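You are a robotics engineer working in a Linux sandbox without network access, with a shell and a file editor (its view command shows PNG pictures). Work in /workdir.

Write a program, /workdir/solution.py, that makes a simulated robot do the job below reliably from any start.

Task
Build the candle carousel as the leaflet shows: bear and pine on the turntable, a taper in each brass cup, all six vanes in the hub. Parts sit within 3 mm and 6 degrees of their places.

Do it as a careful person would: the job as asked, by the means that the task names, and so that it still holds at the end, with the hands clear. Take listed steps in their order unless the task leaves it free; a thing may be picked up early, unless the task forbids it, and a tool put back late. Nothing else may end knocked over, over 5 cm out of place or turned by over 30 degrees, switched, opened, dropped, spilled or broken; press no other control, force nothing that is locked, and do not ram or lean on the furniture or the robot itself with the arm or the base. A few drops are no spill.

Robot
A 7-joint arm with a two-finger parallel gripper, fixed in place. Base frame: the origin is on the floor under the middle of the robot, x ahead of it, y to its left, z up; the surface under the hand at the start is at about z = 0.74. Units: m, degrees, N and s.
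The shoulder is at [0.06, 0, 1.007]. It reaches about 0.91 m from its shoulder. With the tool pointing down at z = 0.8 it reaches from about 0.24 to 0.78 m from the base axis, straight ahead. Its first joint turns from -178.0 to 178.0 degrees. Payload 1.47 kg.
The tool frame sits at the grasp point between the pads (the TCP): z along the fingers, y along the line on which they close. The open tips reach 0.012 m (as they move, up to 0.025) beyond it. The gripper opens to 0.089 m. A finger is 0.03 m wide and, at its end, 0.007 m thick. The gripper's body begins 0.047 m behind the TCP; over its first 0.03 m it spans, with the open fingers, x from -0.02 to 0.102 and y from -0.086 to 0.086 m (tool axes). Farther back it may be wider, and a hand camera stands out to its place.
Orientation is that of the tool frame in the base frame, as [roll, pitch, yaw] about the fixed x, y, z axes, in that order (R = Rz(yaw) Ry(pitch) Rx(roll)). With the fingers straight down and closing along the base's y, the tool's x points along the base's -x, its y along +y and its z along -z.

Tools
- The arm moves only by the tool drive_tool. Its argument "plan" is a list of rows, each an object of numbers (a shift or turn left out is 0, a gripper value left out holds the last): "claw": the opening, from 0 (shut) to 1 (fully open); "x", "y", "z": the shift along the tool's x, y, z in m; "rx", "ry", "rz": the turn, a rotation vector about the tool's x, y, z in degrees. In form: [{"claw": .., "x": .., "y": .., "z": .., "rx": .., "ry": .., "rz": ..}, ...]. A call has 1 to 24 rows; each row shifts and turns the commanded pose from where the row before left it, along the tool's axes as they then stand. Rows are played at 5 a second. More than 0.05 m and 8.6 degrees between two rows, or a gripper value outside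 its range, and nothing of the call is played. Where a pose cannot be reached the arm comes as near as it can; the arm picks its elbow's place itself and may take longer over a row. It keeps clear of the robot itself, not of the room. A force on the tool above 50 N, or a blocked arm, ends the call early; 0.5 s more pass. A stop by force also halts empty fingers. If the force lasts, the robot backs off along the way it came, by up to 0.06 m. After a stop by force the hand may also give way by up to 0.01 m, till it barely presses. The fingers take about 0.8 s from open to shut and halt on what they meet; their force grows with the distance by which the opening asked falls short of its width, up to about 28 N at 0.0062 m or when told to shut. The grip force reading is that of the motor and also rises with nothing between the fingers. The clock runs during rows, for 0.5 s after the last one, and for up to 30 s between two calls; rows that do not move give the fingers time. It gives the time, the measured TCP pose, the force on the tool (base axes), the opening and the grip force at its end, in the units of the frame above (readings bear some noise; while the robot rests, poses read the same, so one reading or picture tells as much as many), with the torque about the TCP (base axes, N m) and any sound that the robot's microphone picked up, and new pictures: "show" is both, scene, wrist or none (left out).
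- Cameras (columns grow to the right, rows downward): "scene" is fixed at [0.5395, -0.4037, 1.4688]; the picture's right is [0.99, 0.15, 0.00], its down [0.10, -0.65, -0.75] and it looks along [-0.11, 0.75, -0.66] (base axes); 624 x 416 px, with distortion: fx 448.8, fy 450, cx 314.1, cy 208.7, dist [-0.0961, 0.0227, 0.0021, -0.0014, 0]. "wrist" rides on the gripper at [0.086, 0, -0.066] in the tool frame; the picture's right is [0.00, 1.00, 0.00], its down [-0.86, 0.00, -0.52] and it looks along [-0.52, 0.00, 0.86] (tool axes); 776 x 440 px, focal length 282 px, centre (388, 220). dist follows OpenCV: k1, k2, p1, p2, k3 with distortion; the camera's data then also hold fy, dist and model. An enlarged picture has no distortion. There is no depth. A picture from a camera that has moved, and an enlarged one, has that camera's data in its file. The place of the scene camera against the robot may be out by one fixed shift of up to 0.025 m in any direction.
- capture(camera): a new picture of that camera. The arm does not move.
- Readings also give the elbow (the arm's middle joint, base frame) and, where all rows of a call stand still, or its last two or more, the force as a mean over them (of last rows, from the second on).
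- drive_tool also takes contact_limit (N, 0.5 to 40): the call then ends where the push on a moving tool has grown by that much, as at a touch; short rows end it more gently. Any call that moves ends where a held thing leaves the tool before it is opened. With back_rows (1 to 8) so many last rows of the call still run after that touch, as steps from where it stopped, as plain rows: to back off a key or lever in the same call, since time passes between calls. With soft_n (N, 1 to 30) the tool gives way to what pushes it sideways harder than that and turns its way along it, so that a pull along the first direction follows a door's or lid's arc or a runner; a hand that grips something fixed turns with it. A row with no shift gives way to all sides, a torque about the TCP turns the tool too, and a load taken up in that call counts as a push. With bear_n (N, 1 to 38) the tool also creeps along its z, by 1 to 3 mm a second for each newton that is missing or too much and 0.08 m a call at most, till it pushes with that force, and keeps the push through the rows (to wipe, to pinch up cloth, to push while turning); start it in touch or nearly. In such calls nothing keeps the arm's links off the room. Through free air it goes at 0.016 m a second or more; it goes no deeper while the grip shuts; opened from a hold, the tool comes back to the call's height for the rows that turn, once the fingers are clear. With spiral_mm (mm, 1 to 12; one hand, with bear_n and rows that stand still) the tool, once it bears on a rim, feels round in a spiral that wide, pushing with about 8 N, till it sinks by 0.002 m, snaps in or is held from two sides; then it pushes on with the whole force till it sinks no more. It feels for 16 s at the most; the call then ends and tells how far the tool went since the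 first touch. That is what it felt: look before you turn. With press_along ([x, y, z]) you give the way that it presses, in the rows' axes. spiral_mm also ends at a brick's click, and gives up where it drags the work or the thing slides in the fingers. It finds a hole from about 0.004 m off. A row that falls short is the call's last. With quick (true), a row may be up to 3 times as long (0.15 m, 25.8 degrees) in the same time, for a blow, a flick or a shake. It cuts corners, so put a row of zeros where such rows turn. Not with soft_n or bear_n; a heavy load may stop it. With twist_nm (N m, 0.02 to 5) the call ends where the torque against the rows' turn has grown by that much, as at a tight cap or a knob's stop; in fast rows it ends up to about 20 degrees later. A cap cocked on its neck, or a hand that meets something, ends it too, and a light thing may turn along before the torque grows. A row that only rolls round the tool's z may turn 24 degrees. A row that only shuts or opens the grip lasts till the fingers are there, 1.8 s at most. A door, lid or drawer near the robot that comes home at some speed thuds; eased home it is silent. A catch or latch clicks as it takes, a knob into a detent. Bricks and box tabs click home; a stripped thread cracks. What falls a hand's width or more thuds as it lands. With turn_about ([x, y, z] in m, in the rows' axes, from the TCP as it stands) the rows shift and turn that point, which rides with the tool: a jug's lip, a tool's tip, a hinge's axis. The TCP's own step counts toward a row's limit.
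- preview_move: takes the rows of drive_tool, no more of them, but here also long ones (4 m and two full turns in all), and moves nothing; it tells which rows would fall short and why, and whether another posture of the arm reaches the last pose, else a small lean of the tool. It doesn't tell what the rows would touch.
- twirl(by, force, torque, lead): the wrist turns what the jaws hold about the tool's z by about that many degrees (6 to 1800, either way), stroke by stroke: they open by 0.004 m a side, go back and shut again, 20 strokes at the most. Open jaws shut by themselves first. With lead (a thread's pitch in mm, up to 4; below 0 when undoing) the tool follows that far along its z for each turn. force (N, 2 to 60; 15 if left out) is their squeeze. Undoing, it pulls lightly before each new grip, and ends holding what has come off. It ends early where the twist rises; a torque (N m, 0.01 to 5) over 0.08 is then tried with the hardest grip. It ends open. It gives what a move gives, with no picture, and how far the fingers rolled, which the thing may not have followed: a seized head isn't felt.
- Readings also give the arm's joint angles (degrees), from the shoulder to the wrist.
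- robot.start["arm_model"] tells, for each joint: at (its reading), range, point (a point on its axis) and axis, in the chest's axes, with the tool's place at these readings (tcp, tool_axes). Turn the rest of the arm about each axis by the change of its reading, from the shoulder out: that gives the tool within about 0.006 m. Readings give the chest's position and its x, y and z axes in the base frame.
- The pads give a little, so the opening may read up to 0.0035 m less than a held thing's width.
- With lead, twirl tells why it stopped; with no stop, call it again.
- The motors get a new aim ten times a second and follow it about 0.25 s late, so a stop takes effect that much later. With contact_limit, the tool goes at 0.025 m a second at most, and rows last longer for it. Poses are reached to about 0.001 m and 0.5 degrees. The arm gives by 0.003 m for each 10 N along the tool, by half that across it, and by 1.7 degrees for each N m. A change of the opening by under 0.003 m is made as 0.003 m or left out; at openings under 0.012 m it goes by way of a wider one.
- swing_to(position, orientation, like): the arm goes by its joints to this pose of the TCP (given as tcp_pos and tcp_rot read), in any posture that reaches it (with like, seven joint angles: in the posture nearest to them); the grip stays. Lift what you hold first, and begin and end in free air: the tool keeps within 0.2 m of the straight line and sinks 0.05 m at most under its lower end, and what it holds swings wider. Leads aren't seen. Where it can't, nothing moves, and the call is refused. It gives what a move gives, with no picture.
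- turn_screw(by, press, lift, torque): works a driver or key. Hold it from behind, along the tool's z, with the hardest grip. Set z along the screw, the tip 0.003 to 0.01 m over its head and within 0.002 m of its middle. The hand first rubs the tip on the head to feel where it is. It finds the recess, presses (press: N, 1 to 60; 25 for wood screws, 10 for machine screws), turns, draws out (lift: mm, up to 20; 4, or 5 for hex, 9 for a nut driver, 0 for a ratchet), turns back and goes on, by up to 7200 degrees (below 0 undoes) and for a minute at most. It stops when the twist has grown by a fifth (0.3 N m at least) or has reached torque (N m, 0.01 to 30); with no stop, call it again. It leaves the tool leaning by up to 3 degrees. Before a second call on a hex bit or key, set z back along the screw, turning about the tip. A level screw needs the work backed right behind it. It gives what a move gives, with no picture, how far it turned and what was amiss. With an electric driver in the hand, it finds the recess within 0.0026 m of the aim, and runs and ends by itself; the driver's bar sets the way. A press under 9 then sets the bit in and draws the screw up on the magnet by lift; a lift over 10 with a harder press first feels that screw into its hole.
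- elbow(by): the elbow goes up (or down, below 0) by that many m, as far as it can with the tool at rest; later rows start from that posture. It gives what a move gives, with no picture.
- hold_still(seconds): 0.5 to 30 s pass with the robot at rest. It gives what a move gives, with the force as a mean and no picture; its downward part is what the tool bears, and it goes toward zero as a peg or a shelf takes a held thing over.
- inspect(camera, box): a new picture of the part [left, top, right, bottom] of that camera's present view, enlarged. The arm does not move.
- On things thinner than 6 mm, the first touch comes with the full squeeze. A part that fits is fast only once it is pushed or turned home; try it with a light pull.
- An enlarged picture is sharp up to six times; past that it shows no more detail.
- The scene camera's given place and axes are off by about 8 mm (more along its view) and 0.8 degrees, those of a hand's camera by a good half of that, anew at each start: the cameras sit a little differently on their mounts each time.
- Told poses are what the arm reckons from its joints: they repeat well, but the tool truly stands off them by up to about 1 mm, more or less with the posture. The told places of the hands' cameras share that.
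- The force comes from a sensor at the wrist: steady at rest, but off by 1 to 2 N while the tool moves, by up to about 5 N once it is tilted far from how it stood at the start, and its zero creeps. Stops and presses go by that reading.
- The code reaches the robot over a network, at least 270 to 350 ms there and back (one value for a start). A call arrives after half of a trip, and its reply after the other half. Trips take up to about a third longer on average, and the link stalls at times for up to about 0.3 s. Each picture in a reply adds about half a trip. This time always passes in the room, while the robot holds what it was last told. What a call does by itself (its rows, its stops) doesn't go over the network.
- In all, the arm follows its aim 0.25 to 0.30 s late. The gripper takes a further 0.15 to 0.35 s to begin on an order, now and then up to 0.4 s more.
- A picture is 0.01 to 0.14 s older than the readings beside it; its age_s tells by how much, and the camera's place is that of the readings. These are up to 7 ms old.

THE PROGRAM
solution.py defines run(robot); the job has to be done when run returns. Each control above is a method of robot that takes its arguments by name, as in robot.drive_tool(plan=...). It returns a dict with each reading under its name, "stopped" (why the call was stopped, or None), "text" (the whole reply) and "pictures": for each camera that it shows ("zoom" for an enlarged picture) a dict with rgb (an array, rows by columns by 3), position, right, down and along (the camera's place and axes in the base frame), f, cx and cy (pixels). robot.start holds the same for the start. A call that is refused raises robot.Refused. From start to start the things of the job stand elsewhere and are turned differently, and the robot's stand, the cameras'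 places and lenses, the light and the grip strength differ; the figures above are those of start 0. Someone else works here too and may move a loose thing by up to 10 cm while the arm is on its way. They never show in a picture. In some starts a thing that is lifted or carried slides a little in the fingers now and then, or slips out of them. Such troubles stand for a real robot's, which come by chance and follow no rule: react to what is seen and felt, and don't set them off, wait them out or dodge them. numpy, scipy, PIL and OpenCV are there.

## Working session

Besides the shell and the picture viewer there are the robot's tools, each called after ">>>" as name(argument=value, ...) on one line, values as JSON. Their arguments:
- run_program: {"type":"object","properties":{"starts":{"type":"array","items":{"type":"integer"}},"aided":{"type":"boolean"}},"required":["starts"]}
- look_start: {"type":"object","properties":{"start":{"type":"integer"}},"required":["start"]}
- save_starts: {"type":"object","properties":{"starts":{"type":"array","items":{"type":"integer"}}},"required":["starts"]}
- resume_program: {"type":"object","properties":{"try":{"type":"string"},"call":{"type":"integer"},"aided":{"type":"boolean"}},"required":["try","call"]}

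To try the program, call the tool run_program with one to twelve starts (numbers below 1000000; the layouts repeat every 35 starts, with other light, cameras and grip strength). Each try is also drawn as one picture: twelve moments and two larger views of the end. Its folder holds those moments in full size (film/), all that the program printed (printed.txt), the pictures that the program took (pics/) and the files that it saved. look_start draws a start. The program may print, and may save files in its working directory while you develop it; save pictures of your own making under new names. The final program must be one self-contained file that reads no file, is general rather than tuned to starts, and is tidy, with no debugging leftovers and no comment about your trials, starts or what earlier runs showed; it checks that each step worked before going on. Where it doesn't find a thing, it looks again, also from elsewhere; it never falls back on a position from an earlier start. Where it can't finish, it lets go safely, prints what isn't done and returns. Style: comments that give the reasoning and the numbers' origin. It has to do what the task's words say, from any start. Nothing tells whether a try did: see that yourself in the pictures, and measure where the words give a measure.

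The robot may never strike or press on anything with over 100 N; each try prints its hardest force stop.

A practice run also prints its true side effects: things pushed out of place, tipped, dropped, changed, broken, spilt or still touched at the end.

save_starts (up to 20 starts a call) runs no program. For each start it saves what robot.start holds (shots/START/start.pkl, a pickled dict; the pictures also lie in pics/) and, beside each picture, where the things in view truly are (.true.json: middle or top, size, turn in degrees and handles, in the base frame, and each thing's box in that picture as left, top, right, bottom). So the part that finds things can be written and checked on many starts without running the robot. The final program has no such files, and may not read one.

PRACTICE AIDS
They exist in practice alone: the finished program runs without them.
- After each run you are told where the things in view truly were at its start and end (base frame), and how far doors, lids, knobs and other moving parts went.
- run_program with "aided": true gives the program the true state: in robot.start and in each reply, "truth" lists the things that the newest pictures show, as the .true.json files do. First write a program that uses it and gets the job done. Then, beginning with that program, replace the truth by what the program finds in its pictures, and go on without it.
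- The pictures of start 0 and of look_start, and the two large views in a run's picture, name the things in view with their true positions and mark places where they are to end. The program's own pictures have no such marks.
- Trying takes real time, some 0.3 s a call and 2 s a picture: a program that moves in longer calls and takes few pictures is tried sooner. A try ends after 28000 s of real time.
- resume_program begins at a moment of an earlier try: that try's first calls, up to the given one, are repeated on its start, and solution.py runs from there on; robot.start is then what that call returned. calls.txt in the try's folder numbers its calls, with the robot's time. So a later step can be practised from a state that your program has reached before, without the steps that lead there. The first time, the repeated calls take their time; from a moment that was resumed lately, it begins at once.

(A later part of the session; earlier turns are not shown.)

```bash
cd /workdir && cat src/00_head.py src/10_geometry.py src/20_shape.py src/30_kit.py
```

```text
"""Build the candle carousel in the order of its leaflet.

Turntable on the pin, bear and pine in its rings, tapers in the cups, hub on the
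spigot, three alternate vanes, then the other three.

Everything is found with the hand camera: a survey from above gives rough places,
and models of the parts are then fitted to the edges in enlarged pictures. Each
part is looked at just before it is taken, again in the fingers together with the
seat it goes into, and once more after it is let go.
"""
import collections
import functools
import itertools

import cv2
import numpy as np
from scipy import ndimage
from scipy.spatial import ConvexHull, cKDTree
from scipy.spatial.transform import Rotation


class Setback(Exception):
    """A step went wrong in a way that a fresh look and another attempt may mend."""


# ---------------------------------------------------------------------------
# Rigid motions (4 x 4 matrices, metres; angles in degrees unless told)
# ---------------------------------------------------------------------------

MM = 0.001
UP = np.array([0.0, 0.0, 1.0])


def pose(R=np.eye(3), p=(0, 0, 0)):
    T = np.eye(4)
    T[:3, :3], T[:3, 3] = R, p
    return T


def shift(x=0.0, y=0.0, z=0.0):
    return pose(p=(x, y, z))


def turn(vector):
    """Rotation matrix of a rotation vector in radians."""
    return cv2.Rodrigues(np.array(vector, float))[0]


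def turn_vector(R):
    return Rotation.from_matrix(R).as_rotvec()


def rot(axis, degrees):
    return pose(turn(np.eye(3)["xyz".index(axis)] * np.radians(degrees)))


def inv(T):
    return pose(T[:3, :3].T, -T[:3, :3].T @ T[:3, 3])


def apply(T, points):
    return np.asarray(points) @ T[:3, :3].T + T[:3, 3]


def unit(v):
    return v / np.maximum(np.linalg.norm(v, axis=-1, keepdims=True), 1e-12)


def nudge(T, step):
    """T shifted by step[:3] and turned about its own origin by step[3:] (outer axes)."""
    return pose(turn(step[3:]) @ T[:3, :3], T[:3, 3] + step[:3])


def heading(T):
    return np.degrees(np.arctan2(T[1, 0], T[0, 0]))


def lean(T):
    """Angle between the frame's z and the vertical."""
    return np.degrees(np.arccos(np.clip(T[2, 2], -1, 1)))


def gap(A, B):
    """Distance and angle between two poses."""
    return (np.linalg.norm(A[:3, 3] - B[:3, 3]),
            np.degrees(np.linalg.norm(turn_vector(A[:3, :3].T @ B[:3, :3]))))


def wrap(degrees, period=360.0):
    return (degrees + period / 2) % period - period / 2


# ---------------------------------------------------------------------------
# Shapes: edges to fit, convex solids to hide and to bump, all given in mm
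# ---------------------------------------------------------------------------

COLOURS = ("table", "wood", "red", "amber", "green", "black", "white", "steel")


def circle(radius, count, centre=(0, 0)):
    a = np.arange(count) * 2 * np.pi / count
    return np.c_[np.cos(a), np.sin(a)] * radius + centre


def rectangle(x0, x1, y0, y1):
    return np.array([(x0, y0), (x1, y0), (x1, y1), (x0, y1)], float)


def level(points, z):
    return np.c_[points, np.full(len(points), z)]


def convex_pieces(outline):
    """Cut an anticlockwise outline into triangles (ear clipping), unless it is convex."""
    def left(a, b, c):
        return (b - a)[..., 0] * (c - a)[..., 1] - (b - a)[..., 1] * (c - a)[..., 0]

    if (left(np.roll(outline, 1, 0), outline, np.roll(outline, -1, 0)) >= 0).all():
        return [outline]
    rest, pieces = list(outline), []
    while len(rest) > 3:
        for i in range(len(rest)):
            a, b, c = rest[i - 1], rest[i], rest[(i + 1) % len(rest)]
            p = np.array(rest)
            within = (left(a, b, p) > 1e-9) & (left(b, c, p) > 1e-9) & (left(c, a, p) > 1e-9)
            if left(a, b, c) > 1e-9 and not within.any():
                pieces.append(np.array([a, b, c]))
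                del rest[i]
                break
        else:
            break
    return pieces + [np.array(rest)]


def skin(hull, spacing):
    """Points on a convex hull, one for each cube of that size; corners come first."""
    points = [hull.points[hull.vertices]]
    for corners in hull.points[hull.simplices]:
        count = int(np.ptp(corners, axis=0).max() / spacing * 1.5) + 1
        i, j = np.triu_indices(count + 1)
        points.append(np.c_[i, j - i, count - j] / count @ corners)
    points = np.vstack(points)
    cubes = np.floor(points / spacing + 0.51).astype(int) @ (1, 2 ** 12, 2 ** 24)
    return points[np.unique(cubes, return_index=True)[1]]


class Shape:
    """A part as the camera sees it.

    An edge is a row of: both ends, the normals of its two faces, the widths of
    these faces, whether it only shows as an outline (the side of something
    round) and its colour.
    """

    def __init__(self, colour):
        self.colour = colour
        self.rows, self.hulls, self.hull_colours = [], [], []

    def add_edges(self, a, b, n1, n2, w1, w2, soft=False, colour=None, frame=np.eye(4)):
        one = np.ones((len(a), 1))
        R = frame[:3, :3].T
        self.rows.append(np.hstack([
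            apply(frame, a * MM), apply(frame, b * MM), one * n1 @ R, one * n2 @ R,
            one * np.reshape(w1, (-1, 1)) * MM, one * np.reshape(w2, (-1, 1)) * MM,
            one * soft, one * COLOURS.index(colour or self.colour)]))

    def add_solid(self, points, colour=None, frame=np.eye(4)):
        self.hulls.append(apply(frame, np.array(points, float) * MM))
        self.hull_colours.append(COLOURS.index(colour or self.colour))
        return self

    def prism(self, outline, z0, z1, colour=None, frame=np.eye(4)):
        """An anticlockwise outline drawn out from z0 to z1."""
        a = np.array(outline, float)
        b = np.roll(a, -1, 0)
        length = np.linalg.norm(b - a, axis=1)
        side = level(unit(b - a)[:, ::-1] * (1, -1), 0)
        across = np.ptp(a, axis=0).min()
        for z, face in ((z0, -UP), (z1, UP)):
            self.add_edges(level(a, z), level(b, z), side, face, z1 - z0, across,
                           colour=colour, frame=frame)
        self.add_edges(level(a, z0), level(a, z1), side, np.roll(side, 1, 0), length,
                       np.roll(length, 1), colour=colour, frame=frame)
        for piece in convex_pieces(a):
            self.add_solid(np.r_[level(piece, z0), level(piece, z1)], colour, frame)
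        return self

    def lathe(self, profile, centre=(0, 0), colour=None, count=48, smooth=False):
        """A turned piece; the profile lists (radius, height) from the bottom up. A smooth one
        shows only its outline."""
        p = np.array([(0, profile[0][1]), *profile, (0, profile[-1][1])], float)
        length = np.linalg.norm(np.diff(p, axis=0), axis=1)
        slope = unit(np.diff(p, axis=0))
        out = unit(circle(1, count) + np.roll(circle(1, count), -1, 0))
        normals = [level(out * dz, -dr) for dr, dz in slope]
        rings = [level(circle(r, count, centre), z) for r, z in p]
        for i in range(1, len(p) - 1):
            self.add_edges(rings[i], np.roll(rings[i], -1, 0), normals[i - 1], normals[i],
                           length[i - 1], length[i], smooth, colour)
            if p[i + 1, 1] > p[i, 1]:
                self.add_edges(rings[i], rings[i + 1], normals[i], np.roll(normals[i], 1, 0),
                               length[i], length[i], True, colour)
                self.add_solid(np.r_[rings[i][::3], rings[i + 1][::3]], colour)
        return self

    def hole(self, outline, z, face=UP, colour=None):
        """The mouth of a hole in a level face."""
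        a = level(outline, z)
        self.add_edges(a, np.roll(a, -1, 0), face, face, 10, 10, colour=colour)
        return self

    def done(self, spacing=2.5):
        """Work out the solids' planes, and a cloud of surface points `spacing` mm apart."""
        self.edges = np.vstack(self.rows) if self.rows else np.zeros((0, 16))
        hulls = [ConvexHull(points) for points in self.hulls]
        planes = [np.unique(hull.equations.round(6), axis=0) for hull in hulls]
        self.planes = np.vstack(planes)
        self.first_plane = np.cumsum([0] + [len(p) for p in planes[:-1]])
        self.corners = np.vstack(self.hulls)
        self.centre = (self.corners.min(0) + self.corners.max(0)) / 2
        self.radius = np.linalg.norm(self.corners - self.centre, axis=1).max()
        if spacing:
            skins = [skin(hull, spacing * MM) for hull in hulls]
            middles, counts = [s.mean(0) for s in skins], [len(s) for s in skins]
            self.mass_centre = np.average([(s.min(0) + s.max(0)) / 2 for s in skins], axis=0,
                                          weights=[hull.volume for hull in hulls])
            self.cloud = np.vstack(skins)
            self.core = 0.6 * self.cloud + 0.4 * np.repeat(middles, counts, axis=0)
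            self.cloud_colours = np.repeat(self.hull_colours, counts)
        return self

    def resting(self, down):
        """The stable pose on a level surface in which `down` points most nearly down."""
        hull = ConvexHull(self.corners)
        normals, heights = hull.equations[:, :3], -hull.equations @ np.r_[self.mass_centre, 1]
        # A face is stable where the foot of the centre of mass lies within the hull.
        feet = self.mass_centre + normals * heights[:, None]
        stable = (feet @ normals.T + hull.equations[:, 3]).max(1) < 0.01 * MM
        face = np.argmax(np.where(stable, normals @ down, -9))
        axis = unit(np.cross(normals[face], -UP) + (1e-9, 0, 0))
        R = turn(axis * np.arccos(np.clip(-normals[face, 2], -1, 1)))
        return pose(R, (0, 0, -hull.equations[face, 3]))

    def hides(self, points, eye):
        """Which points (own frame) lie behind or within this shape, seen from the eye."""
        reach = np.linalg.norm(eye - points, axis=1)
        ray = (eye - points) / reach[:, None]
        hidden = np.zeros(len(points), bool)
        near = np.linalg.norm(np.cross(self.centre - points, ray), axis=1) < self.radius
        # The solids are shrunk by 0.1 mm, so that an edge is not hidden by its own faces.
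        height = points[near] @ self.planes[:, :3].T + self.planes[:, 3] + 0.1 * MM
        rate = ray[near] @ self.planes[:, :3].T
        t = -height / np.where(np.abs(rate) < 1e-9, 1e-9, rate)
        enter = np.maximum.reduceat(np.where(rate < -1e-9, t, 0), self.first_plane, axis=1)
        leave = np.minimum.reduceat(np.where(rate >= -1e-9, t, 9), self.first_plane, axis=1)
        hidden[near] = (np.maximum(enter, 0) < np.minimum(leave, reach[near, None])).any(1)
        return hidden

    def clearance(self, points):
        """A lower bound of each point's distance (own frame); below 0 within."""
        height = points @ self.planes[:, :3].T + self.planes[:, 3]
        return np.maximum.reduceat(height, self.first_plane, axis=1).min(1)


# ---------------------------------------------------------------------------
# The kit: sizes in mm, measured on the parts; z is up as they are built in
# ---------------------------------------------------------------------------

TABLE = 0.74                # the work surface, as given with the robot
UPRIGHT = rot("x", 90)      # stands an outline up in the x-z plane
CUPS = [rot("z", 90 + 120 * k) @ shift(94.2 * MM, 0, 25 * MM) for k in range(3)]
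RINGS = [rot("z", 180 * k) @ shift(39 * MM, 0, 6 * MM) @ rot("z", -90) for k in range(2)]
SOCKETS = [rot("z", 60 * k) @ shift(19.1 * MM, 0, 18 * MM) for k in range(6)]
WASHER = shift(z=28 * MM)   # where the turntable sits on the base
COLLAR = shift(z=135 * MM)  # where the hub sits on the turntable
BORES = [shift(55 * MM * k, 0, 6 * MM) for k in (-1, 0, 1)]
SLOTS = [shift(-12.8 * MM, 65 * MM * k, 24.7 * MM) @ rot("y", 5) for k in (-1, 0, 1)]


def base_shape():
    shape = Shape("red").lathe([(115, 0), (115, 16), (110, 22)], count=96)
    shape.lathe([(11, 22), (11, 28)], colour="amber")
    shape.lathe([(3, 28), (3, 77), (1.5, 79)], colour="steel")
    for cup in CUPS:
        centre = cup[:2, 3] / MM
        shape.lathe([(16, 22), (16, 23), (13, 23), (13, 40)], centre, "amber")
        shape.hole(circle(11.1, 24, centre), 40, colour="amber")
    return shape.done(4)


def turntable_shape():
    shape = Shape("wood").lathe([(60, 0), (60, 6), (9, 6), (9, 123.1), (13, 130.4), (13, 135),
                                 (5, 135), (5, 149.1), (3.8, 151)])
    for ring in RINGS:
        centre = ring[:2, 3] / MM
        shape.lathe([(17.1, 6), (17.1, 11.7)], centre).hole(circle(15.3, 24, centre), 11.7)
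    return shape.done()


def figure_shape(outline, colour):
    """A flat figure on a round foot. The foot's chamfer lies in the shade and shows no edge."""
    shape = Shape("wood").lathe([(14, 1.6), (14, 9.8)])
    shape.add_solid(np.r_[level(circle(12.5, 16), 0), level(circle(14, 16), 1.6)])
    return shape.prism(outline, -3.9, 3.9, colour, UPRIGHT).done()


def pine_shape():
    half = [(3.9, 10), (3.9, 18.5), (18.9, 18.5), (7.9, 34.5), (14.9, 34.5), (4.9, 50.5), (9.9, 50.5)]
    return figure_shape(half + [(0, 67.8)] + [(-x, z) for x, z in reversed(half)], "green")


def bear_shape():
    return figure_shape([
        (-18.7, 10), (-14.2, 10), (-11.2, 22.1), (-7.4, 10), (-2, 10), (-5, 22.4), (2.1, 23),
        (2.3, 10), (6.6, 10), (8.7, 22), (11.4, 10), (18, 10), (15.3, 14.1), (14.4, 25.2),
        (19.3, 27.6), (25, 27.7), (26.5, 29.7), (23.3, 34.8), (17.9, 38.1), (17.3, 41.2),
        (14.7, 39.9), (9.1, 44.5), (3.6, 41.8), (-5.2, 43.3), (-13, 42.4), (-17.6, 36.7),
        (-19.1, 27.7)], "black")


def taper_shape():
    shape = Shape("amber").lathe([(9, 2.2), (9, 75.8), (3, 85.3)], smooth=True)
    shape.add_solid(np.r_[level(circle(7, 16), 0), level(circle(9, 16), 2.2)])
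    return shape.lathe([(0.8, 85.3), (0.8, 91.3)], colour="steel", smooth=True).done()


def hub_shape():
    shape = Shape("red").lathe([(28.3, 0), (28.3, 18)]).hole(circle(5.5, 24), 18)
    for socket in SOCKETS:
        mouth = level(rectangle(-4.25, 4.25, -4.25, 4.25), 0) * MM
        shape.hole(apply(socket, mouth)[:, :2] / MM, 18)
    return shape.hole(circle(5.5, 24), 0, -UP).done()


def vane_shape():
    """The origin is where the peg leaves the shank; x runs out to the blade."""
    shape = Shape("wood").prism(rectangle(-4, 4, -3.9, 3.9), -11.5, 0)
    shape.add_solid(np.r_[level(rectangle(-4, 4, -3.9, 3.9), -11.5),
                          level(rectangle(-2.5, 2.5, -2.4, 2.4), -13)])
    shape.prism(rectangle(-4, 42, -3.9, 3.9), 0, 11.7)
    blade = [(36, -9), (92, -23), (104, -13), (107, 0), (104, 13), (92, 23), (36, 9)]
    return shape.prism(blade, -1.4, 1.4, frame=shift(z=6 * MM) @ rot("x", 30)).done()


def block_shape():
    shape = Shape("wood").prism(rectangle(-85, 85, -25, 25), 0, 22)
    for bore in BORES:
        shape.hole(circle(10.2, 24, bore[:2, 3] / MM), 22)
    return shape.done(3)


def holder_shape():
    shape = Shape("wood").prism(rectangle(-32.5, 32.5, -90, 90), 0, 8)
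    shape.prism(rectangle(-24.6, -2.4, -90, 90), 8, 24)
    for slot in SLOTS:
        shape.hole(rectangle(-4.25, 4.25, -4.25, 4.25) + slot[:2, 3] / MM, 24)
    return shape.done(3)


def leaflet_shape():
    """A card that leans back; its foot lies behind it, out of the arm's way."""
    card = [(-97, 0), (-94.5, 0), (47, 265), (45, 266)]
    return Shape("white").prism(card, -210, 210, frame=rot("z", 90) @ UPRIGHT).done(8)


def spins(step, period):
    return [rot("z", angle) for angle in range(0, period, step)]


class Kind:
    """A sort of thing.

    period: the turn about z after which it looks the same (0 if it is round).
    doubts: moves that change its looks so little that a fit has to try each of them.
    downs:  the sides that it may rest on, the usual one first; None is standing upright.
    entry:  how far (mm) it sinks from first touching its seat to sitting in it.
    nose:   the point (mm) that meets the seat first.
    """

    def __init__(self, name, count, shape, period, doubts=(np.eye(4),), downs=(None,), entry=0,
                 nose=(0, 0, 0)):
        self.name, self.count, self.shape = name, count, shape
        self.period, self.doubts = period, doubts
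        self.rests = [np.eye(4) if down is None else shape.resting(down) for down in downs]
        self.entry, self.nose = entry * MM, np.array(nose) * MM


# Turned over, a vane looks the same but for its peg.
TURNED_OVER = shift(z=6 * MM) @ rot("x", 180) @ shift(z=-6 * MM)
# A vane may lie propped on something, rolled and pitched about the middle of its blade.
PROPPED = [shift(0.07, 0, 0.006) @ rot("y", pitch) @ rot("x", roll) @ shift(-0.07, 0, -0.006)
           for pitch in (0, 14, -14, -28) for roll in (0, 25, -25)]
BASE = Kind("base", 1, base_shape(), 120, spins(15, 120))
TURNTABLE = Kind("turntable", 1, turntable_shape(), 180, spins(15, 180), [None, (1, 0, 0.3)], 51)
BEAR = Kind("bear", 1, bear_shape(), 360, spins(180, 360), [None, (0, 1, 0), (0, -1, 0)], 5.7)
PINE = Kind("pine", 1, pine_shape(), 180, downs=[None, (0, 1, 0)], entry=5.7)
TAPER = Kind("taper", 3, taper_shape(), 0, downs=[None, (1, 0, 0)], entry=15)
HUB = Kind("hub", 1, hub_shape(), 60, spins(15, 60), [None, (0, 0, 1), (1, 0, 0)], 16)
VANE = Kind("vane", 6, vane_shape(), 360, PROPPED, [(0, 0, -1), (0, 1, 0), (0, -0.5, 0.87)], 13,
            nose=(0, 0, -13))
BLOCK = Kind("candle block", 1, block_shape(), 180)
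HOLDER = Kind("vane holder", 2, holder_shape(), 360,
              [spin @ shift(y=y * MM) for spin in spins(180, 360) for y in (0, -14, 14)])
LEAFLET = Kind("leaflet", 1, leaflet_shape(), 360)
# In the order of the search: what is easy to tell comes first, and then explains the rest.
KINDS = (BASE, LEAFLET, TURNTABLE, HUB, TAPER, HOLDER, BLOCK, BEAR, PINE, VANE)
# The steps of the leaflet: each kind of part, what it goes onto, and the seats there.
STEPS = {TURNTABLE: (BASE, [WASHER]), BEAR: (TURNTABLE, RINGS), PINE: (TURNTABLE, RINGS),
         TAPER: (BASE, CUPS), HUB: (TURNTABLE, [COLLAR]), VANE: (HUB, SOCKETS)}
# Where the kit keeps some of its parts.
STORES = {VANE: (HOLDER, SLOTS), TAPER: (BLOCK, BORES)}
```

```bash
cd /workdir && cat src/40_arm.py src/60_scene.py
```

```text
# ---------------------------------------------------------------------------
# The hand and the arm
# ---------------------------------------------------------------------------

FULL_OPENING = 0.089
# The hand camera in the tool frame, as given with the robot (it looks 31 degrees inward).
MOUNT = shift(0.0865, 0, -0.0663) @ rot("y", -31.1) @ rot("z", 90)
# The mast of the robot's stand, from the shoulder; the arm's links stop 0.11 m short of it.
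MAST, MAST_GAP = np.array([-0.16, 0.14]), 0.11


def fingertip(opening):
    """How far the tips stand beyond the TCP: 12 mm when open, swinging on 55 mm links."""
    return 0.012 + np.sqrt(0.055 ** 2 - (opening / 2 - 0.009) ** 2) - 0.042


def hand_boxes(opening):
    """Boxes (low corner, high corner) round the half of the hand with y >= 0."""
    y, z = opening / 2 / MM, fingertip(opening) / MM
    return MM * np.array([
        [(-15, y, z - 40), (15, y + 7, z)],                     # pad
        [(-9, y, z - 52), (9, y + 13, z - 8)],                  # plate behind it
        [(-14, y, z - 52), (14, y + 20, z - 35)],               # its hinge
        [(-16, 0, -47), (16, y + 32, z - 46)],                  # links, widening upward
        [(-16, 0, -105), (16, min(y + 53, 87), z - 54)],
        [(-20, 0, -80), (20, 52, -47)],                         # housing
        [(-28, 0, -152), (28, 52, -77)],
        [(-50, 0, -125), (0, 20, -83)],                         # connector
        [(75, 0, -94), (114, 14, -55)],                         # camera
        [(0, 0, -160), (100, 20, -85)],                         # its bracket
        [(-46, 0, -290), (46, 46, -150)]])                      # wrist


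def box_clearance(boxes, points):
    """Distance from the boxes, mirrored in y, to each point (tool frame); below 0 within."""
    folded = np.c_[points[:, 0], np.abs(points[:, 1]), points[:, 2]][:, None]
    low = np.where(boxes[:, 0] == 0, -1, boxes[:, 0]) * (0, 1, 0) + boxes[:, 0] * (1, 0, 1)
    outside = np.maximum(low - folded, folded - boxes[:, 1])
    return (np.sqrt((np.maximum(outside, 0) ** 2).sum(2)) + np.minimum(outside.max(2), 0)).min(1)


def box_corners(boxes):
    """Eight corners of each box and of its mirror image."""
    pick = np.array(list(itertools.product((0, 1), repeat=3)))
    corners = boxes[:, pick, np.arange(3)]
    return np.r_[corners, corners * (1, -1, 1)]


def pointing_down(yaw, tilt=0.0):
    """Tool axes with x towards `yaw` and the fingers tilted from straight down towards it."""
    return rot("z", yaw) @ rot("x", 180) @ rot("y", tilt)


class Kinematics:
    """The arm's chain from robot.start, for many postures at once (radians)."""

    def __init__(self, start):
        model, chest = start["arm_model"], np.array(start["chest position"])
        self.zero, self.limits = np.radians(model["at"]), np.radians(model["range"])
        self.points, self.axes = model["point"] + chest, unit(np.array(model["axis"]))
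        self.tool = pose(Rotation.from_matrix(np.transpose(model["tool_axes"])).as_matrix(),
                         model["tcp"] + chest)
        self.shoulder = self.points[1]
        # Narrower than the joints allow: leaning back, the elbow meets the stand's mast; the arm
        # is straight with joint 4 near 22 and folded at 170; a forearm rolled far is near a flip.
        self.limits[1, 0] = np.radians(-27)
        self.limits[2:5] = np.radians([(-55, 55), (27, 168), (-88, 88)])

    def forward(self, q):
        """Tool poses, and a point on and the direction of each joint's axis."""
        R, t = np.tile(np.eye(3), (len(q), 1, 1)), np.zeros((len(q), 3))
        points, axes = np.zeros((2, len(q), 7, 3))
        for j in range(7):
            points[:, j], axes[:, j] = R @ self.points[j] + t, R @ self.axes[j]
            R = R @ Rotation.from_rotvec(np.outer(q[:, j] - self.zero[j], self.axes[j])).as_matrix()
            t = points[:, j] - R @ self.points[j]
        T = np.tile(np.eye(4), (len(q), 1, 1))
        T[:, :3, :3], T[:, :3, 3] = R, t
        return T @ self.tool, points, axes

    def inverse(self, poses, seed=None):
        """Elbow-up postures for the poses, and the room left to the nearest limit (degrees;
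        2 mm from the mast count as one)."""
        poses = np.reshape(poses, (-1, 4, 4))
        if seed is None:
            wrist = poses[:, :3, 3] - 0.25 * poses[:, :3, 2] - self.shoulder
            q = np.tile(np.radians([0, 25, 0, 85, 0, 60, 0]), (len(poses), 1))
            q[:, 0] = np.arctan2(wrist[:, 1], wrist[:, 0])
            left = np.swapaxes(self.forward(q)[0], 1, 2)[:, :3, :3] @ poses[:, :3, :3]
            q[:, 6] = np.arctan2(left[:, 1, 0] - left[:, 0, 1], left[:, 0, 0] + left[:, 1, 1])
        else:
            q = np.array(seed, float) * np.ones((len(poses), 1))
        # A faint pull keeps the elbow upright (joint 3) and the forearm unrolled (joint 5), and a
        # stronger one keeps joint 1 from turning the upper arm towards the mast.
        pull, farthest = np.array([0, 0, 2e-4, 0, 2e-5, 0, 0]), np.radians(95) * np.eye(7)[0]
        for step in range(24):
            T, points, axes = self.forward(q)
            miss = np.c_[poses[:, :3, 3] - T[:, :3, 3],
                         0.2 * turn_vector(poses[:, :3, :3] @ np.swapaxes(T[:, :3, :3], 1, 2))]
            J = np.concatenate([np.cross(axes, T[:, None, :3, 3] - points), 0.2 * axes], 2)
            weight = (pull + 1e-3 * (q > farthest) * (farthest > 0)) * (step < 18)
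            change = np.linalg.solve(J @ np.swapaxes(J, 1, 2) + (weight + 1e-4)[:, None] * np.eye(7),
                                     J @ miss[..., None] - (weight * (q - farthest))[..., None])[..., 0]
            q += change / np.maximum(1, np.abs(change).max(1) / 0.4)[:, None]
            q[:, 3] = np.maximum(q[:, 3], np.radians(23))
        if seed is None:
            q[:, 6] = wrap(q[:, 6], 2 * np.pi)
        room = np.degrees(np.minimum(q - self.limits[:, 0], self.limits[:, 1] - q)).min(1)
        links = np.concatenate([np.linspace(points[:, j], points[:, j + 2], 8) for j in (1, 3)])
        apart = np.linalg.norm(links[..., :2] - self.shoulder[:2] - MAST, axis=2).min(0)
        room = np.minimum(room, (apart - MAST_GAP) / (2 * MM))
        return q, np.where(np.linalg.norm(miss, axis=1) < MM, room, -99)

    def link_spheres(self, q):
        """Centres of 60 mm spheres that cover the forearm and the wrist."""
        points = self.forward(q)[1]
        share = np.linspace(0, 1, 7)[:, None]
        forearm = points[:, None, 3] * (1 - share) + points[:, None, 5] * share
        return np.concatenate([forearm, points[:, None, 5:7].mean(2)], 1)


def between(A, B, step=0.04):
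    """Poses along the straight line from A (left out) to B, within a row's limits."""
    distance, angle = gap(A, B)
    count = int(max(1, np.ceil(distance / step), np.ceil(angle / 8)))
    change = np.r_[B[:3, 3] - A[:3, 3], turn_vector(B[:3, :3] @ A[:3, :3].T)]
    return [nudge(A, change * (k + 1) / count) for k in range(count)]


class Arm:
    """Moves the tool. Rows count from the commanded pose, so that is tracked as `aim`.

    The tool stands off its told pose by up to 1 mm, with the posture. Each picture tells
    where it is by the camera's reckoning, and `error` carries that on to the moves nearby.
    """

    def __init__(self, robot):
        self.robot, self.chain = robot, Kinematics(robot.start)
        self.load, self.error = None, np.eye(4)
        self.note(robot.start)
        self.aim = self.pose

    def note(self, reply):
        self.pose = pose(Rotation.from_euler("xyz", reply["tcp_rot"], degrees=True).as_matrix(),
                         reply["tcp_pos"]) @ self.error
        self.joints, self.opening = np.radians(reply["joint angles"]), reply["width"]
        return reply["stopped"]

    def correct(self, tool):
        change = inv(self.pose) @ tool
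        self.pose, self.aim, self.error = tool, self.aim @ change, self.error @ change

    def follow(self, poses, **options):
        """Play the poses as rows. Tells whether a touch ended them early."""
        poses = [T for A, B in zip([self.aim, *poses], poses) for T in between(A, B, 0.045)]
        for first in range(0, len(poses), 24):
            batch, rows = poses[first:first + 24], []
            for A, B in zip([self.aim, *batch], batch):
                step = inv(A) @ B
                values = np.r_[step[:3, 3], np.degrees(turn_vector(step[:3, :3]))]
                rows.append(dict(zip(("x", "y", "z", "rx", "ry", "rz"), values.tolist())))
            stopped = self.note(self.robot.drive_tool(plan=rows, **options))
            if stopped:
                # The aim stays on the rows' line, as far along it as the tool got.
                line = [T for A, B in zip([self.aim, *batch], batch) for T in between(A, B, MM / 4)]
                batch = [min(line, key=lambda T: np.dot(gap(T, self.pose), (1, 0.002)))]
            if self.arrive(batch[-1], stopped, "contact_limit" in options):
                return True
        return False

    def arrive(self, aim, stopped, feeling=False):
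        """Take stock after a move. Beyond the joints' dead band (1 mm, 0.5 degrees) the
        reading is trusted over the tracked aim, whose small errors add up on long ways."""
        distance, angle = gap(aim, self.pose)
        self.aim = pose((self.pose if angle > 0.8 else aim)[:3, :3],
                        (self.pose if distance > 1.5 * MM else aim)[:3, 3])
        if self.load and ("left" in str(stopped) or self.opening < 3 * MM):
            name, self.load = self.load.kind.name, None
            raise Setback(f"the {name} slipped out of the fingers")
        if (stopped and not feeling) or distance > 12 * MM or angle > 4:
            raise Setback(f"the arm fell short: {stopped or 'out of reach'}")
        return bool(stopped)

    def move(self, goal, step=0.04, **options):
        return self.follow(between(self.aim, goal, step) + [goal], **options)

    def settle(self, goal):
        """Come closer over or under the goal than the joints' dead band allows in one move."""
        self.move(goal, 4 * MM)
        for _ in range(3):
            miss = goal[:3, 3] - self.pose[:3, 3]
            if np.hypot(*miss[:2]) < 0.35 * MM:
                break
            self.move(shift(*miss[:2]) @ self.aim)

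    def swing(self, goal, joints):
        """Go by the joints, which also undoes the elbow's drift; by rows if that is refused."""
        angles = Rotation.from_matrix(goal[:3, :3]).as_euler("xyz", degrees=True)
        try:
            reply = self.robot.swing_to(position=goal[:3, 3].tolist(), orientation=angles.tolist(),
                                        like=np.degrees(joints).tolist())
        except self.robot.Refused:
            way = self.chain.forward(np.linspace(self.joints, joints, 12)[1:-1])[0]
            self.follow([*way, goal])
        else:
            self.error = np.eye(4)
            self.arrive(goal, self.note(reply))

    def grip(self, opening):
        """Open or shut the fingers; the second row gives them time to come to rest."""
        claw = float(np.clip(opening / FULL_OPENING, 0, 1))
        self.note(self.robot.drive_tool(plan=[{"claw": claw}, {"claw": claw}]))

    def wait(self):
        """Stand still for a moment, to learn whether the load is still there."""
        self.arrive(self.aim, self.note(self.robot.hold_still(seconds=0.5)))


# ---------------------------------------------------------------------------
# What stands where
# ---------------------------------------------------------------------------

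# The share of its edges that the pictures bear out: about a quarter for a wrong pose, a half for
# a small dark thing from afar, three quarters from close by.
FOUND, SURE = 0.4, 0.65
# How a thing is searched for: by colour as it usually stands, by its edges where it lies on
# something of its own colour, and on any of its sides.
USUAL, ON_WOOD, FALLEN = range(3)
# The play of the carousel's bearings, as spreads about the seat; both spin freely.
PLAY = {TURNTABLE: (0.8, 0.8, 0.8, 0.8, 0.8, 15), HUB: (1.5, 1.5, 0.8, 2, 2, 15)}
# How far a part may be from its place, as the task gives it. A vane whose peg is home sits as
# well as it can; it droops by 4 degrees in its socket, and as much again on a tipped hub.
TOLERANCE, DROOP = (3 * MM, 6), (3 * MM, 14)


class Thing:
    """Something on the table. Once built in or held, it has a parent and rides on it."""

    def __init__(self, kind, T):
        self.kind, self.local = kind, T
        self.parent = self.seat = None

    @property
    def pose(self):
        return self.local if self.parent is None else self.parent.pose @ self.local

    def put(self, T):
        self.local = T if self.parent is None else inv(self.parent.pose) @ T

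    def attach(self, parent, seat=None):
        T = self.pose
        self.parent, self.seat = parent, seat
        self.put(T)

    @property
    def body(self):
        return self.kind.shape, self.pose

    @property
    def cloud(self):
        return apply(self.pose, self.kind.shape.cloud)

    @property
    def corners(self):
        return apply(self.pose, self.kind.shape.corners)

    @property
    def centre(self):
        return apply(self.pose, self.kind.shape.centre)

    @property
    def standing(self):
        return lean(self.pose) < 3 and abs(self.pose[2, 3] - TABLE) < 2.5 * MM

    def misfit(self, place):
        """Distance and angle from a place; the spin of a part on a round seat does not count."""
        change = inv(place) @ self.pose
        spin = wrap(heading(change), self.kind.period) if self.kind in (BEAR, PINE, VANE) else 0
        return np.linalg.norm(change[:3, 3]), np.hypot(lean(change), spin)

    def sits_in(self, parent, seat):
        limits = DROOP if self.kind is VANE else TOLERANCE
        return bool(np.all(np.less(self.misfit(parent.pose @ seat), limits)))


def tipping(sockets):
    """How the hub leans with vanes in these sockets. A vane's weight acts 67 mm out and the hub
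    weighs about two and a half vanes; once that turns it over the 13 mm rim of the collar, it
    leans as far as the spigot lets it."""
    pull = sum((socket[:3, 0] for socket in sockets), np.zeros(3))
    if 67 * np.linalg.norm(pull) < 13 * (2.5 + len(sockets)):
        return np.eye(4)
    towards = rot("z", np.degrees(np.arctan2(pull[1], pull[0])))
    return towards @ shift(12.5 * MM) @ rot("y", 4.5) @ shift(-13 * MM) @ inv(towards)


def share_shown(view, shape, T, others=()):
    probes = apply(T, some(shape.cloud, 30))
    return (view.shows(probes) & ~view.hidden(probes, others)).mean()


def telling_views(views, shape, T, most=5):
    """The views that show the most of the shape, and show it largest."""
    def worth(view):
        distance = np.linalg.norm(view.camera[:3, 3] - apply(T, shape.centre))
        return share_shown(view, shape, T) ** 2 * view.f / distance
    return sorted(views, key=worth, reverse=True)[:most]


def colour_share(views, shape, T, others):
    """The share of a shape's visible points that have its colours; a half if none shows."""
    index, matches = some(np.arange(len(shape.core)), 80), [np.full(10, 0.5)]
    probes = apply(T, shape.core[index])
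    for view in views:
        seen = view.shows(probes) & ~view.hidden(probes, others)
        rgb = view.rgb[tuple(view.project(probes[seen])[0][:, ::-1].round().astype(int).T)]
        matches.append(view.lens.likeness(rgb, shape.cloud_colours[index[seen]]))
    return np.concatenate(matches).mean()


def merit(found):
    return found.support * min(found.seen / 0.5, 1)


def best_fit(kind, T, views, others, sigma=STANDING, enough=1.0):
    """Fit from T and from the poses that could be mistaken for it, till one is good enough."""
    views, best = telling_views(views, kind.shape, T), Fit(T, 0.0, 0.0)
    for doubt in kind.doubts:
        best = max(best, fit(kind.shape, T @ doubt, views, sigma, others=others), key=merit)
        if best.support > (min(enough, 0.75) if kind is VANE else enough):
            break
    return right_way_up(best, views, others) if kind is VANE else best


def right_way_up(found, views, others):
    """Of a vane's fit and the same turned over, the one whose peg is borne out and not sunk in
    the table or in anything else."""
    def worth(rival):
        tip = apply(rival.pose, VANE.nose[None] * 0.8)
        sunk = tip[0, 2] < TABLE - MM or any(
            shape.clearance(apply(inv(T), tip))[0] < -MM for shape, T in others if shape is not HUB.shape)
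        return merit(rival) - 0.1 * sunk

    return max(found, fit(VANE.shape, found.pose @ TURNED_OVER, views, IN_SEAT, NEARBY, others), key=worth)


class Scene:
    def __init__(self):
        self.things, self.outline, self.strangers = [], None, np.zeros((0, 3))

    def all(self, kind):
        return [thing for thing in self.things if thing.kind is kind]

    def one(self, kind):
        return next(iter(self.all(kind)), None)

    def loose(self, kind):
        return [thing for thing in self.all(kind) if thing.parent is None]

    def children(self, parent):
        return [thing for thing in self.things if thing.parent is parent]

    def family(self, thing):
        """The thing and all that rides on it, parents first."""
        return [thing] + [kin for child in self.children(thing) for kin in self.family(child)]

    def bodies(self, *but):
        return [thing.body for thing in self.things if thing not in but]

    def missing(self):
        return [kind for kind in KINDS if len(self.all(kind)) < kind.count]

    def undone(self):
        """The steps that lack parts, in the leaflet's order."""
        return [kind for kind in STEPS if len(self.all(kind)) - len(self.loose(kind)) < kind.count]

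    def open_seats(self, kind):
        """(parent, seat) for the empty seats that the carousel so far offers this kind."""
        carrier, seats = STEPS.get(kind, (None, ()))
        return [(parent, seat) for parent in self.all(carrier) for seat in seats
                if (carrier is BASE or parent.parent)
                and not any(child.seat is seat for child in self.children(parent))]

    def adopt(self):
        """Count the loose parts that sit in a proper seat as built in."""
        for kind in STEPS:
            for part in self.loose(kind):
                for parent, seat in self.open_seats(kind):
                    if part.sits_in(parent, seat):
                        part.attach(parent, seat)

    def loosen(self, thing):
        for kin in self.family(thing):
            kin.attach(None)

    def overlaps(self, kind, T, leeway=1):
        """Whether a thing at T would run through a known one or through the table."""
        core = apply(T, some(kind.shape.core, 150))
        inside = core[:, 2] < TABLE - 2 * MM
        for shape, other in self.bodies():
            inside |= shape.clearance(apply(inv(other), core)) < 0
        # The solids have no holes, and a taper stands in its block with a fifth of its length.
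        return inside.mean() > leeway * (0.35 if kind is TAPER else 0.2)

    def lying_on(self, thing):
        """The other loose parts that lie over this one."""
        cloud, covers = thing.cloud, []
        tree = cKDTree(cloud[:, :2])
        for other in self.things:
            if other is not thing and other.parent is None and other.kind in STEPS:
                distance, index = tree.query(other.cloud[:, :2])
                over = distance < 2 * MM
                if over.any() and np.median(other.cloud[over, 2] - cloud[index[over], 2]) > 0:
                    covers.append(other)
        return covers

    def left_its_place(self, thing, view):
        """Whether the picture shows bare table where a quarter or more of the thing should be."""
        probes = apply(thing.pose, some(thing.kind.shape.core, 120))
        probes = probes[view.shows(probes) & ~view.hidden(probes, [])]
        if len(probes) < 50:
            return False
        # Bare for 3 mm around, so that a thin thing need not be placed exactly.
        pixels, depth = view.project(probes)
        bare = cv2.distanceTransform((view.colour_map("table") > 127).astype(np.uint8), cv2.DIST_L2, 3)
        return (bare[tuple(pixels[:, ::-1].round().astype(int).T)] > 3 * MM * view.f / depth).mean() > 0.25

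    def refit(self, thing, views):
        """Bring a thing's pose up to date if the pictures bear it out; gives the fit."""
        kind, prior, others = thing.kind, thing.pose, self.bodies(thing)
        if thing.parent is None:
            sigma = STANDING if thing.standing else IN_SEAT if kind is TAPER and lean(prior) < 6 else FREE
        else:
            seat = thing.parent.pose @ thing.seat
            sigma = PLAY.get(kind, IN_SEAT)
            if kind in PLAY:
                vanes = [child.seat for child in self.children(thing) if child.kind is VANE]
                prior = seat @ rot("z", heading(inv(seat) @ prior)) @ tipping(vanes)
        found = fit(kind.shape, prior, telling_views(views, kind.shape, prior), sigma, NEARBY, others)
        if found.support < SURE and (thing.parent is None or kind in PLAY):
            found = max(found, best_fit(kind, prior, views, others, sigma, SURE + 0.1),
                        key=lambda other: merit(other) + 0.04 * (other is found))
        if found.support > FOUND:
            self.turn_least(thing, found.pose, views)
        return found

    def turn_least(self, thing, T, views):
        """Put the thing at the twin of T that is nearest to its pose, or suits what rides on it."""
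        def suits(twin):
            thing.put(twin)
            return min(colour_share(views, *child.body, self.bodies(child)) for child in riders)

        riders = [child for child in self.children(thing) if child.kind not in PLAY]
        period, spin = thing.kind.period, heading(inv(thing.pose) @ T)
        T = T @ rot("z", (wrap(spin, period) if period else 0) - spin)
        if riders and suits(T) < 0.4:
            twin = max((T @ spin for spin in spins(period, 360)), key=suits)
            T = twin if suits(twin) > 0.7 else T
        thing.put(T)

    def find_base(self, top):
        """Nothing else is as large and red, so its colour finds it, whatever stands on it.
        Tells whether it did."""
        top.explain([])
        guesses = [base.pose for base in self.all(BASE)] + [T for _, T in top.search(BASE, self.outline, most=3)]
        found = max((best_fit(BASE, T, top.views, []) for T in guesses), key=merit, default=None)
        # The camera's seat is not yet known at the first look, which spoils the fit.
        if not found or (self.all(BASE) and found.support < FOUND - 0.1):
            return False
        if not self.all(BASE):
            self.things.append(Thing(BASE, found.pose))
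        self.turn_least(self.one(BASE), found.pose, top.views)
        return True

    def take_stock(self, top):
        """Keep the loose things that are still in their places, and search for the rest."""
        for thing in [thing for thing in self.things if not thing.parent and thing.kind is not BASE]:
            if thing.kind is LEAFLET or self.refit(thing, top.views).support < FOUND:
                self.things.remove(thing)
        self.search_all(top, (USUAL, FALLEN))

    def find_strangers(self, top):
        top.explain(self.bodies())
        self.strangers = top.strangers(self.outline)

    def hiding_places(self):
        """Where a part may lie unseen from above, as (points, things): at anything unknown, and
        on or beside the larger things."""
        places, unknown = [], self.strangers[self.strangers[:, 2] < TABLE + 0.025]
        unknown = unknown[np.linalg.norm(unknown[:, :2], axis=1) < 1.0]
        while len(unknown) and len(places) < 3:
            near = np.linalg.norm(unknown - unknown[0], axis=1) < 0.12
            places.append((unknown[near], []))
            unknown = unknown[~near]
        return places + [(thing.cloud, [thing]) for kind in (HOLDER, BASE, BLOCK, TURNTABLE)
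                         for thing in self.loose(kind)]

    def search_all(self, top, efforts):
        for effort in efforts:
            for kind in self.missing():
                while kind in self.missing() and self.search(kind, top, effort):
                    self.adopt()

    def guesses(self, kind, top, effort):
        """Rough poses with the spreads of their priors: the seats for this kind in the kit and
        on the carousel, and then what the top view offers."""
        store, slots = STORES.get(kind, (None, ()))
        seats = [(thing, slot) for thing in self.all(store) for slot in slots] + self.open_seats(kind)
        seats = [parent.pose @ seat @ spin for parent, seat in seats
                 for spin in (kind.doubts if kind in PLAY else [np.eye(4)])]
        rests = (0,) if effort == USUAL else range(len(kind.rests))
        heights = (0, 12 * MM, 22 * MM)[:3 if effort != USUAL and kind in STEPS else 1 + (kind is VANE)]
        top.explain(self.bodies())
        finds = [T for _, T in top.search(kind, self.outline, rests, heights, 16, effort == ON_WOOD)
                 if not self.overlaps(kind, T, 2)]
        sigma = (FREE if kind is VANE or (effort != USUAL and kind in STEPS)
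                 else ON_END if kind is TAPER else STANDING)
        return ([(T, IN_SEAT) for T in seats if not self.overlaps(kind, T)]
                + [(T, sigma) for T in finds[:kind.count - len(self.all(kind)) + 2 + effort]])

    def candidates(self, kind, top, effort):
        """Fits from all guesses, the best first."""
        fits = []
        for T, sigma in self.guesses(kind, top, effort):
            if kind is LEAFLET:
                # Its print is full of false edges, and its colour alone places it well enough.
                return [Fit(T, 1.0, 1.0)]
            if sigma is IN_SEAT:
                fits.append(fit(kind.shape, T, telling_views(top.views, kind.shape, T), sigma,
                                NEARBY, self.bodies()))
            elif not any(found.support > SURE and alike(kind, T, found.pose, 0.02, 45)
                         for found in fits):
                fits.append(best_fit(kind, T, top.views, self.bodies(), sigma))
        return sorted((found for found in fits if found.seen > 0.7), key=merit, reverse=True)

    def search(self, kind, top, effort):
        """Add what can be found of this kind. Tells whether there was anything."""
        fits, before = self.candidates(kind, top, effort), len(self.things)
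        # Pale wood has strong edges all over, so a vane has to do better than other things.
        # Doubtful finds wait until the sure ones have explained their part of the pictures.
        least = SURE if effort == ON_WOOD else FOUND + 0.12 * (kind is VANE or effort == FALLEN)
        least = max([least] + [found.support - 0.15 for found in fits])
        for found in fits:
            if found.support > least and kind in self.missing() and not self.overlaps(kind, found.pose):
                self.things.append(Thing(kind, found.pose))
        return len(self.things) > before

    def reconsider(self, thing, found, top):
        """Search afresh for a thing whose fit is doubtful, and keep the best pose."""
        self.things.remove(thing)
        for effort in (FALLEN, ON_WOOD):
            if found.support < SURE:
                rivals = [rival for rival in self.candidates(thing.kind, top, effort)
                          if not self.overlaps(thing.kind, rival.pose)]
                found = max([found, *rivals], key=merit)
        if found.support > FOUND:
            thing.put(found.pose)
            self.things.append(thing)
        return found
```

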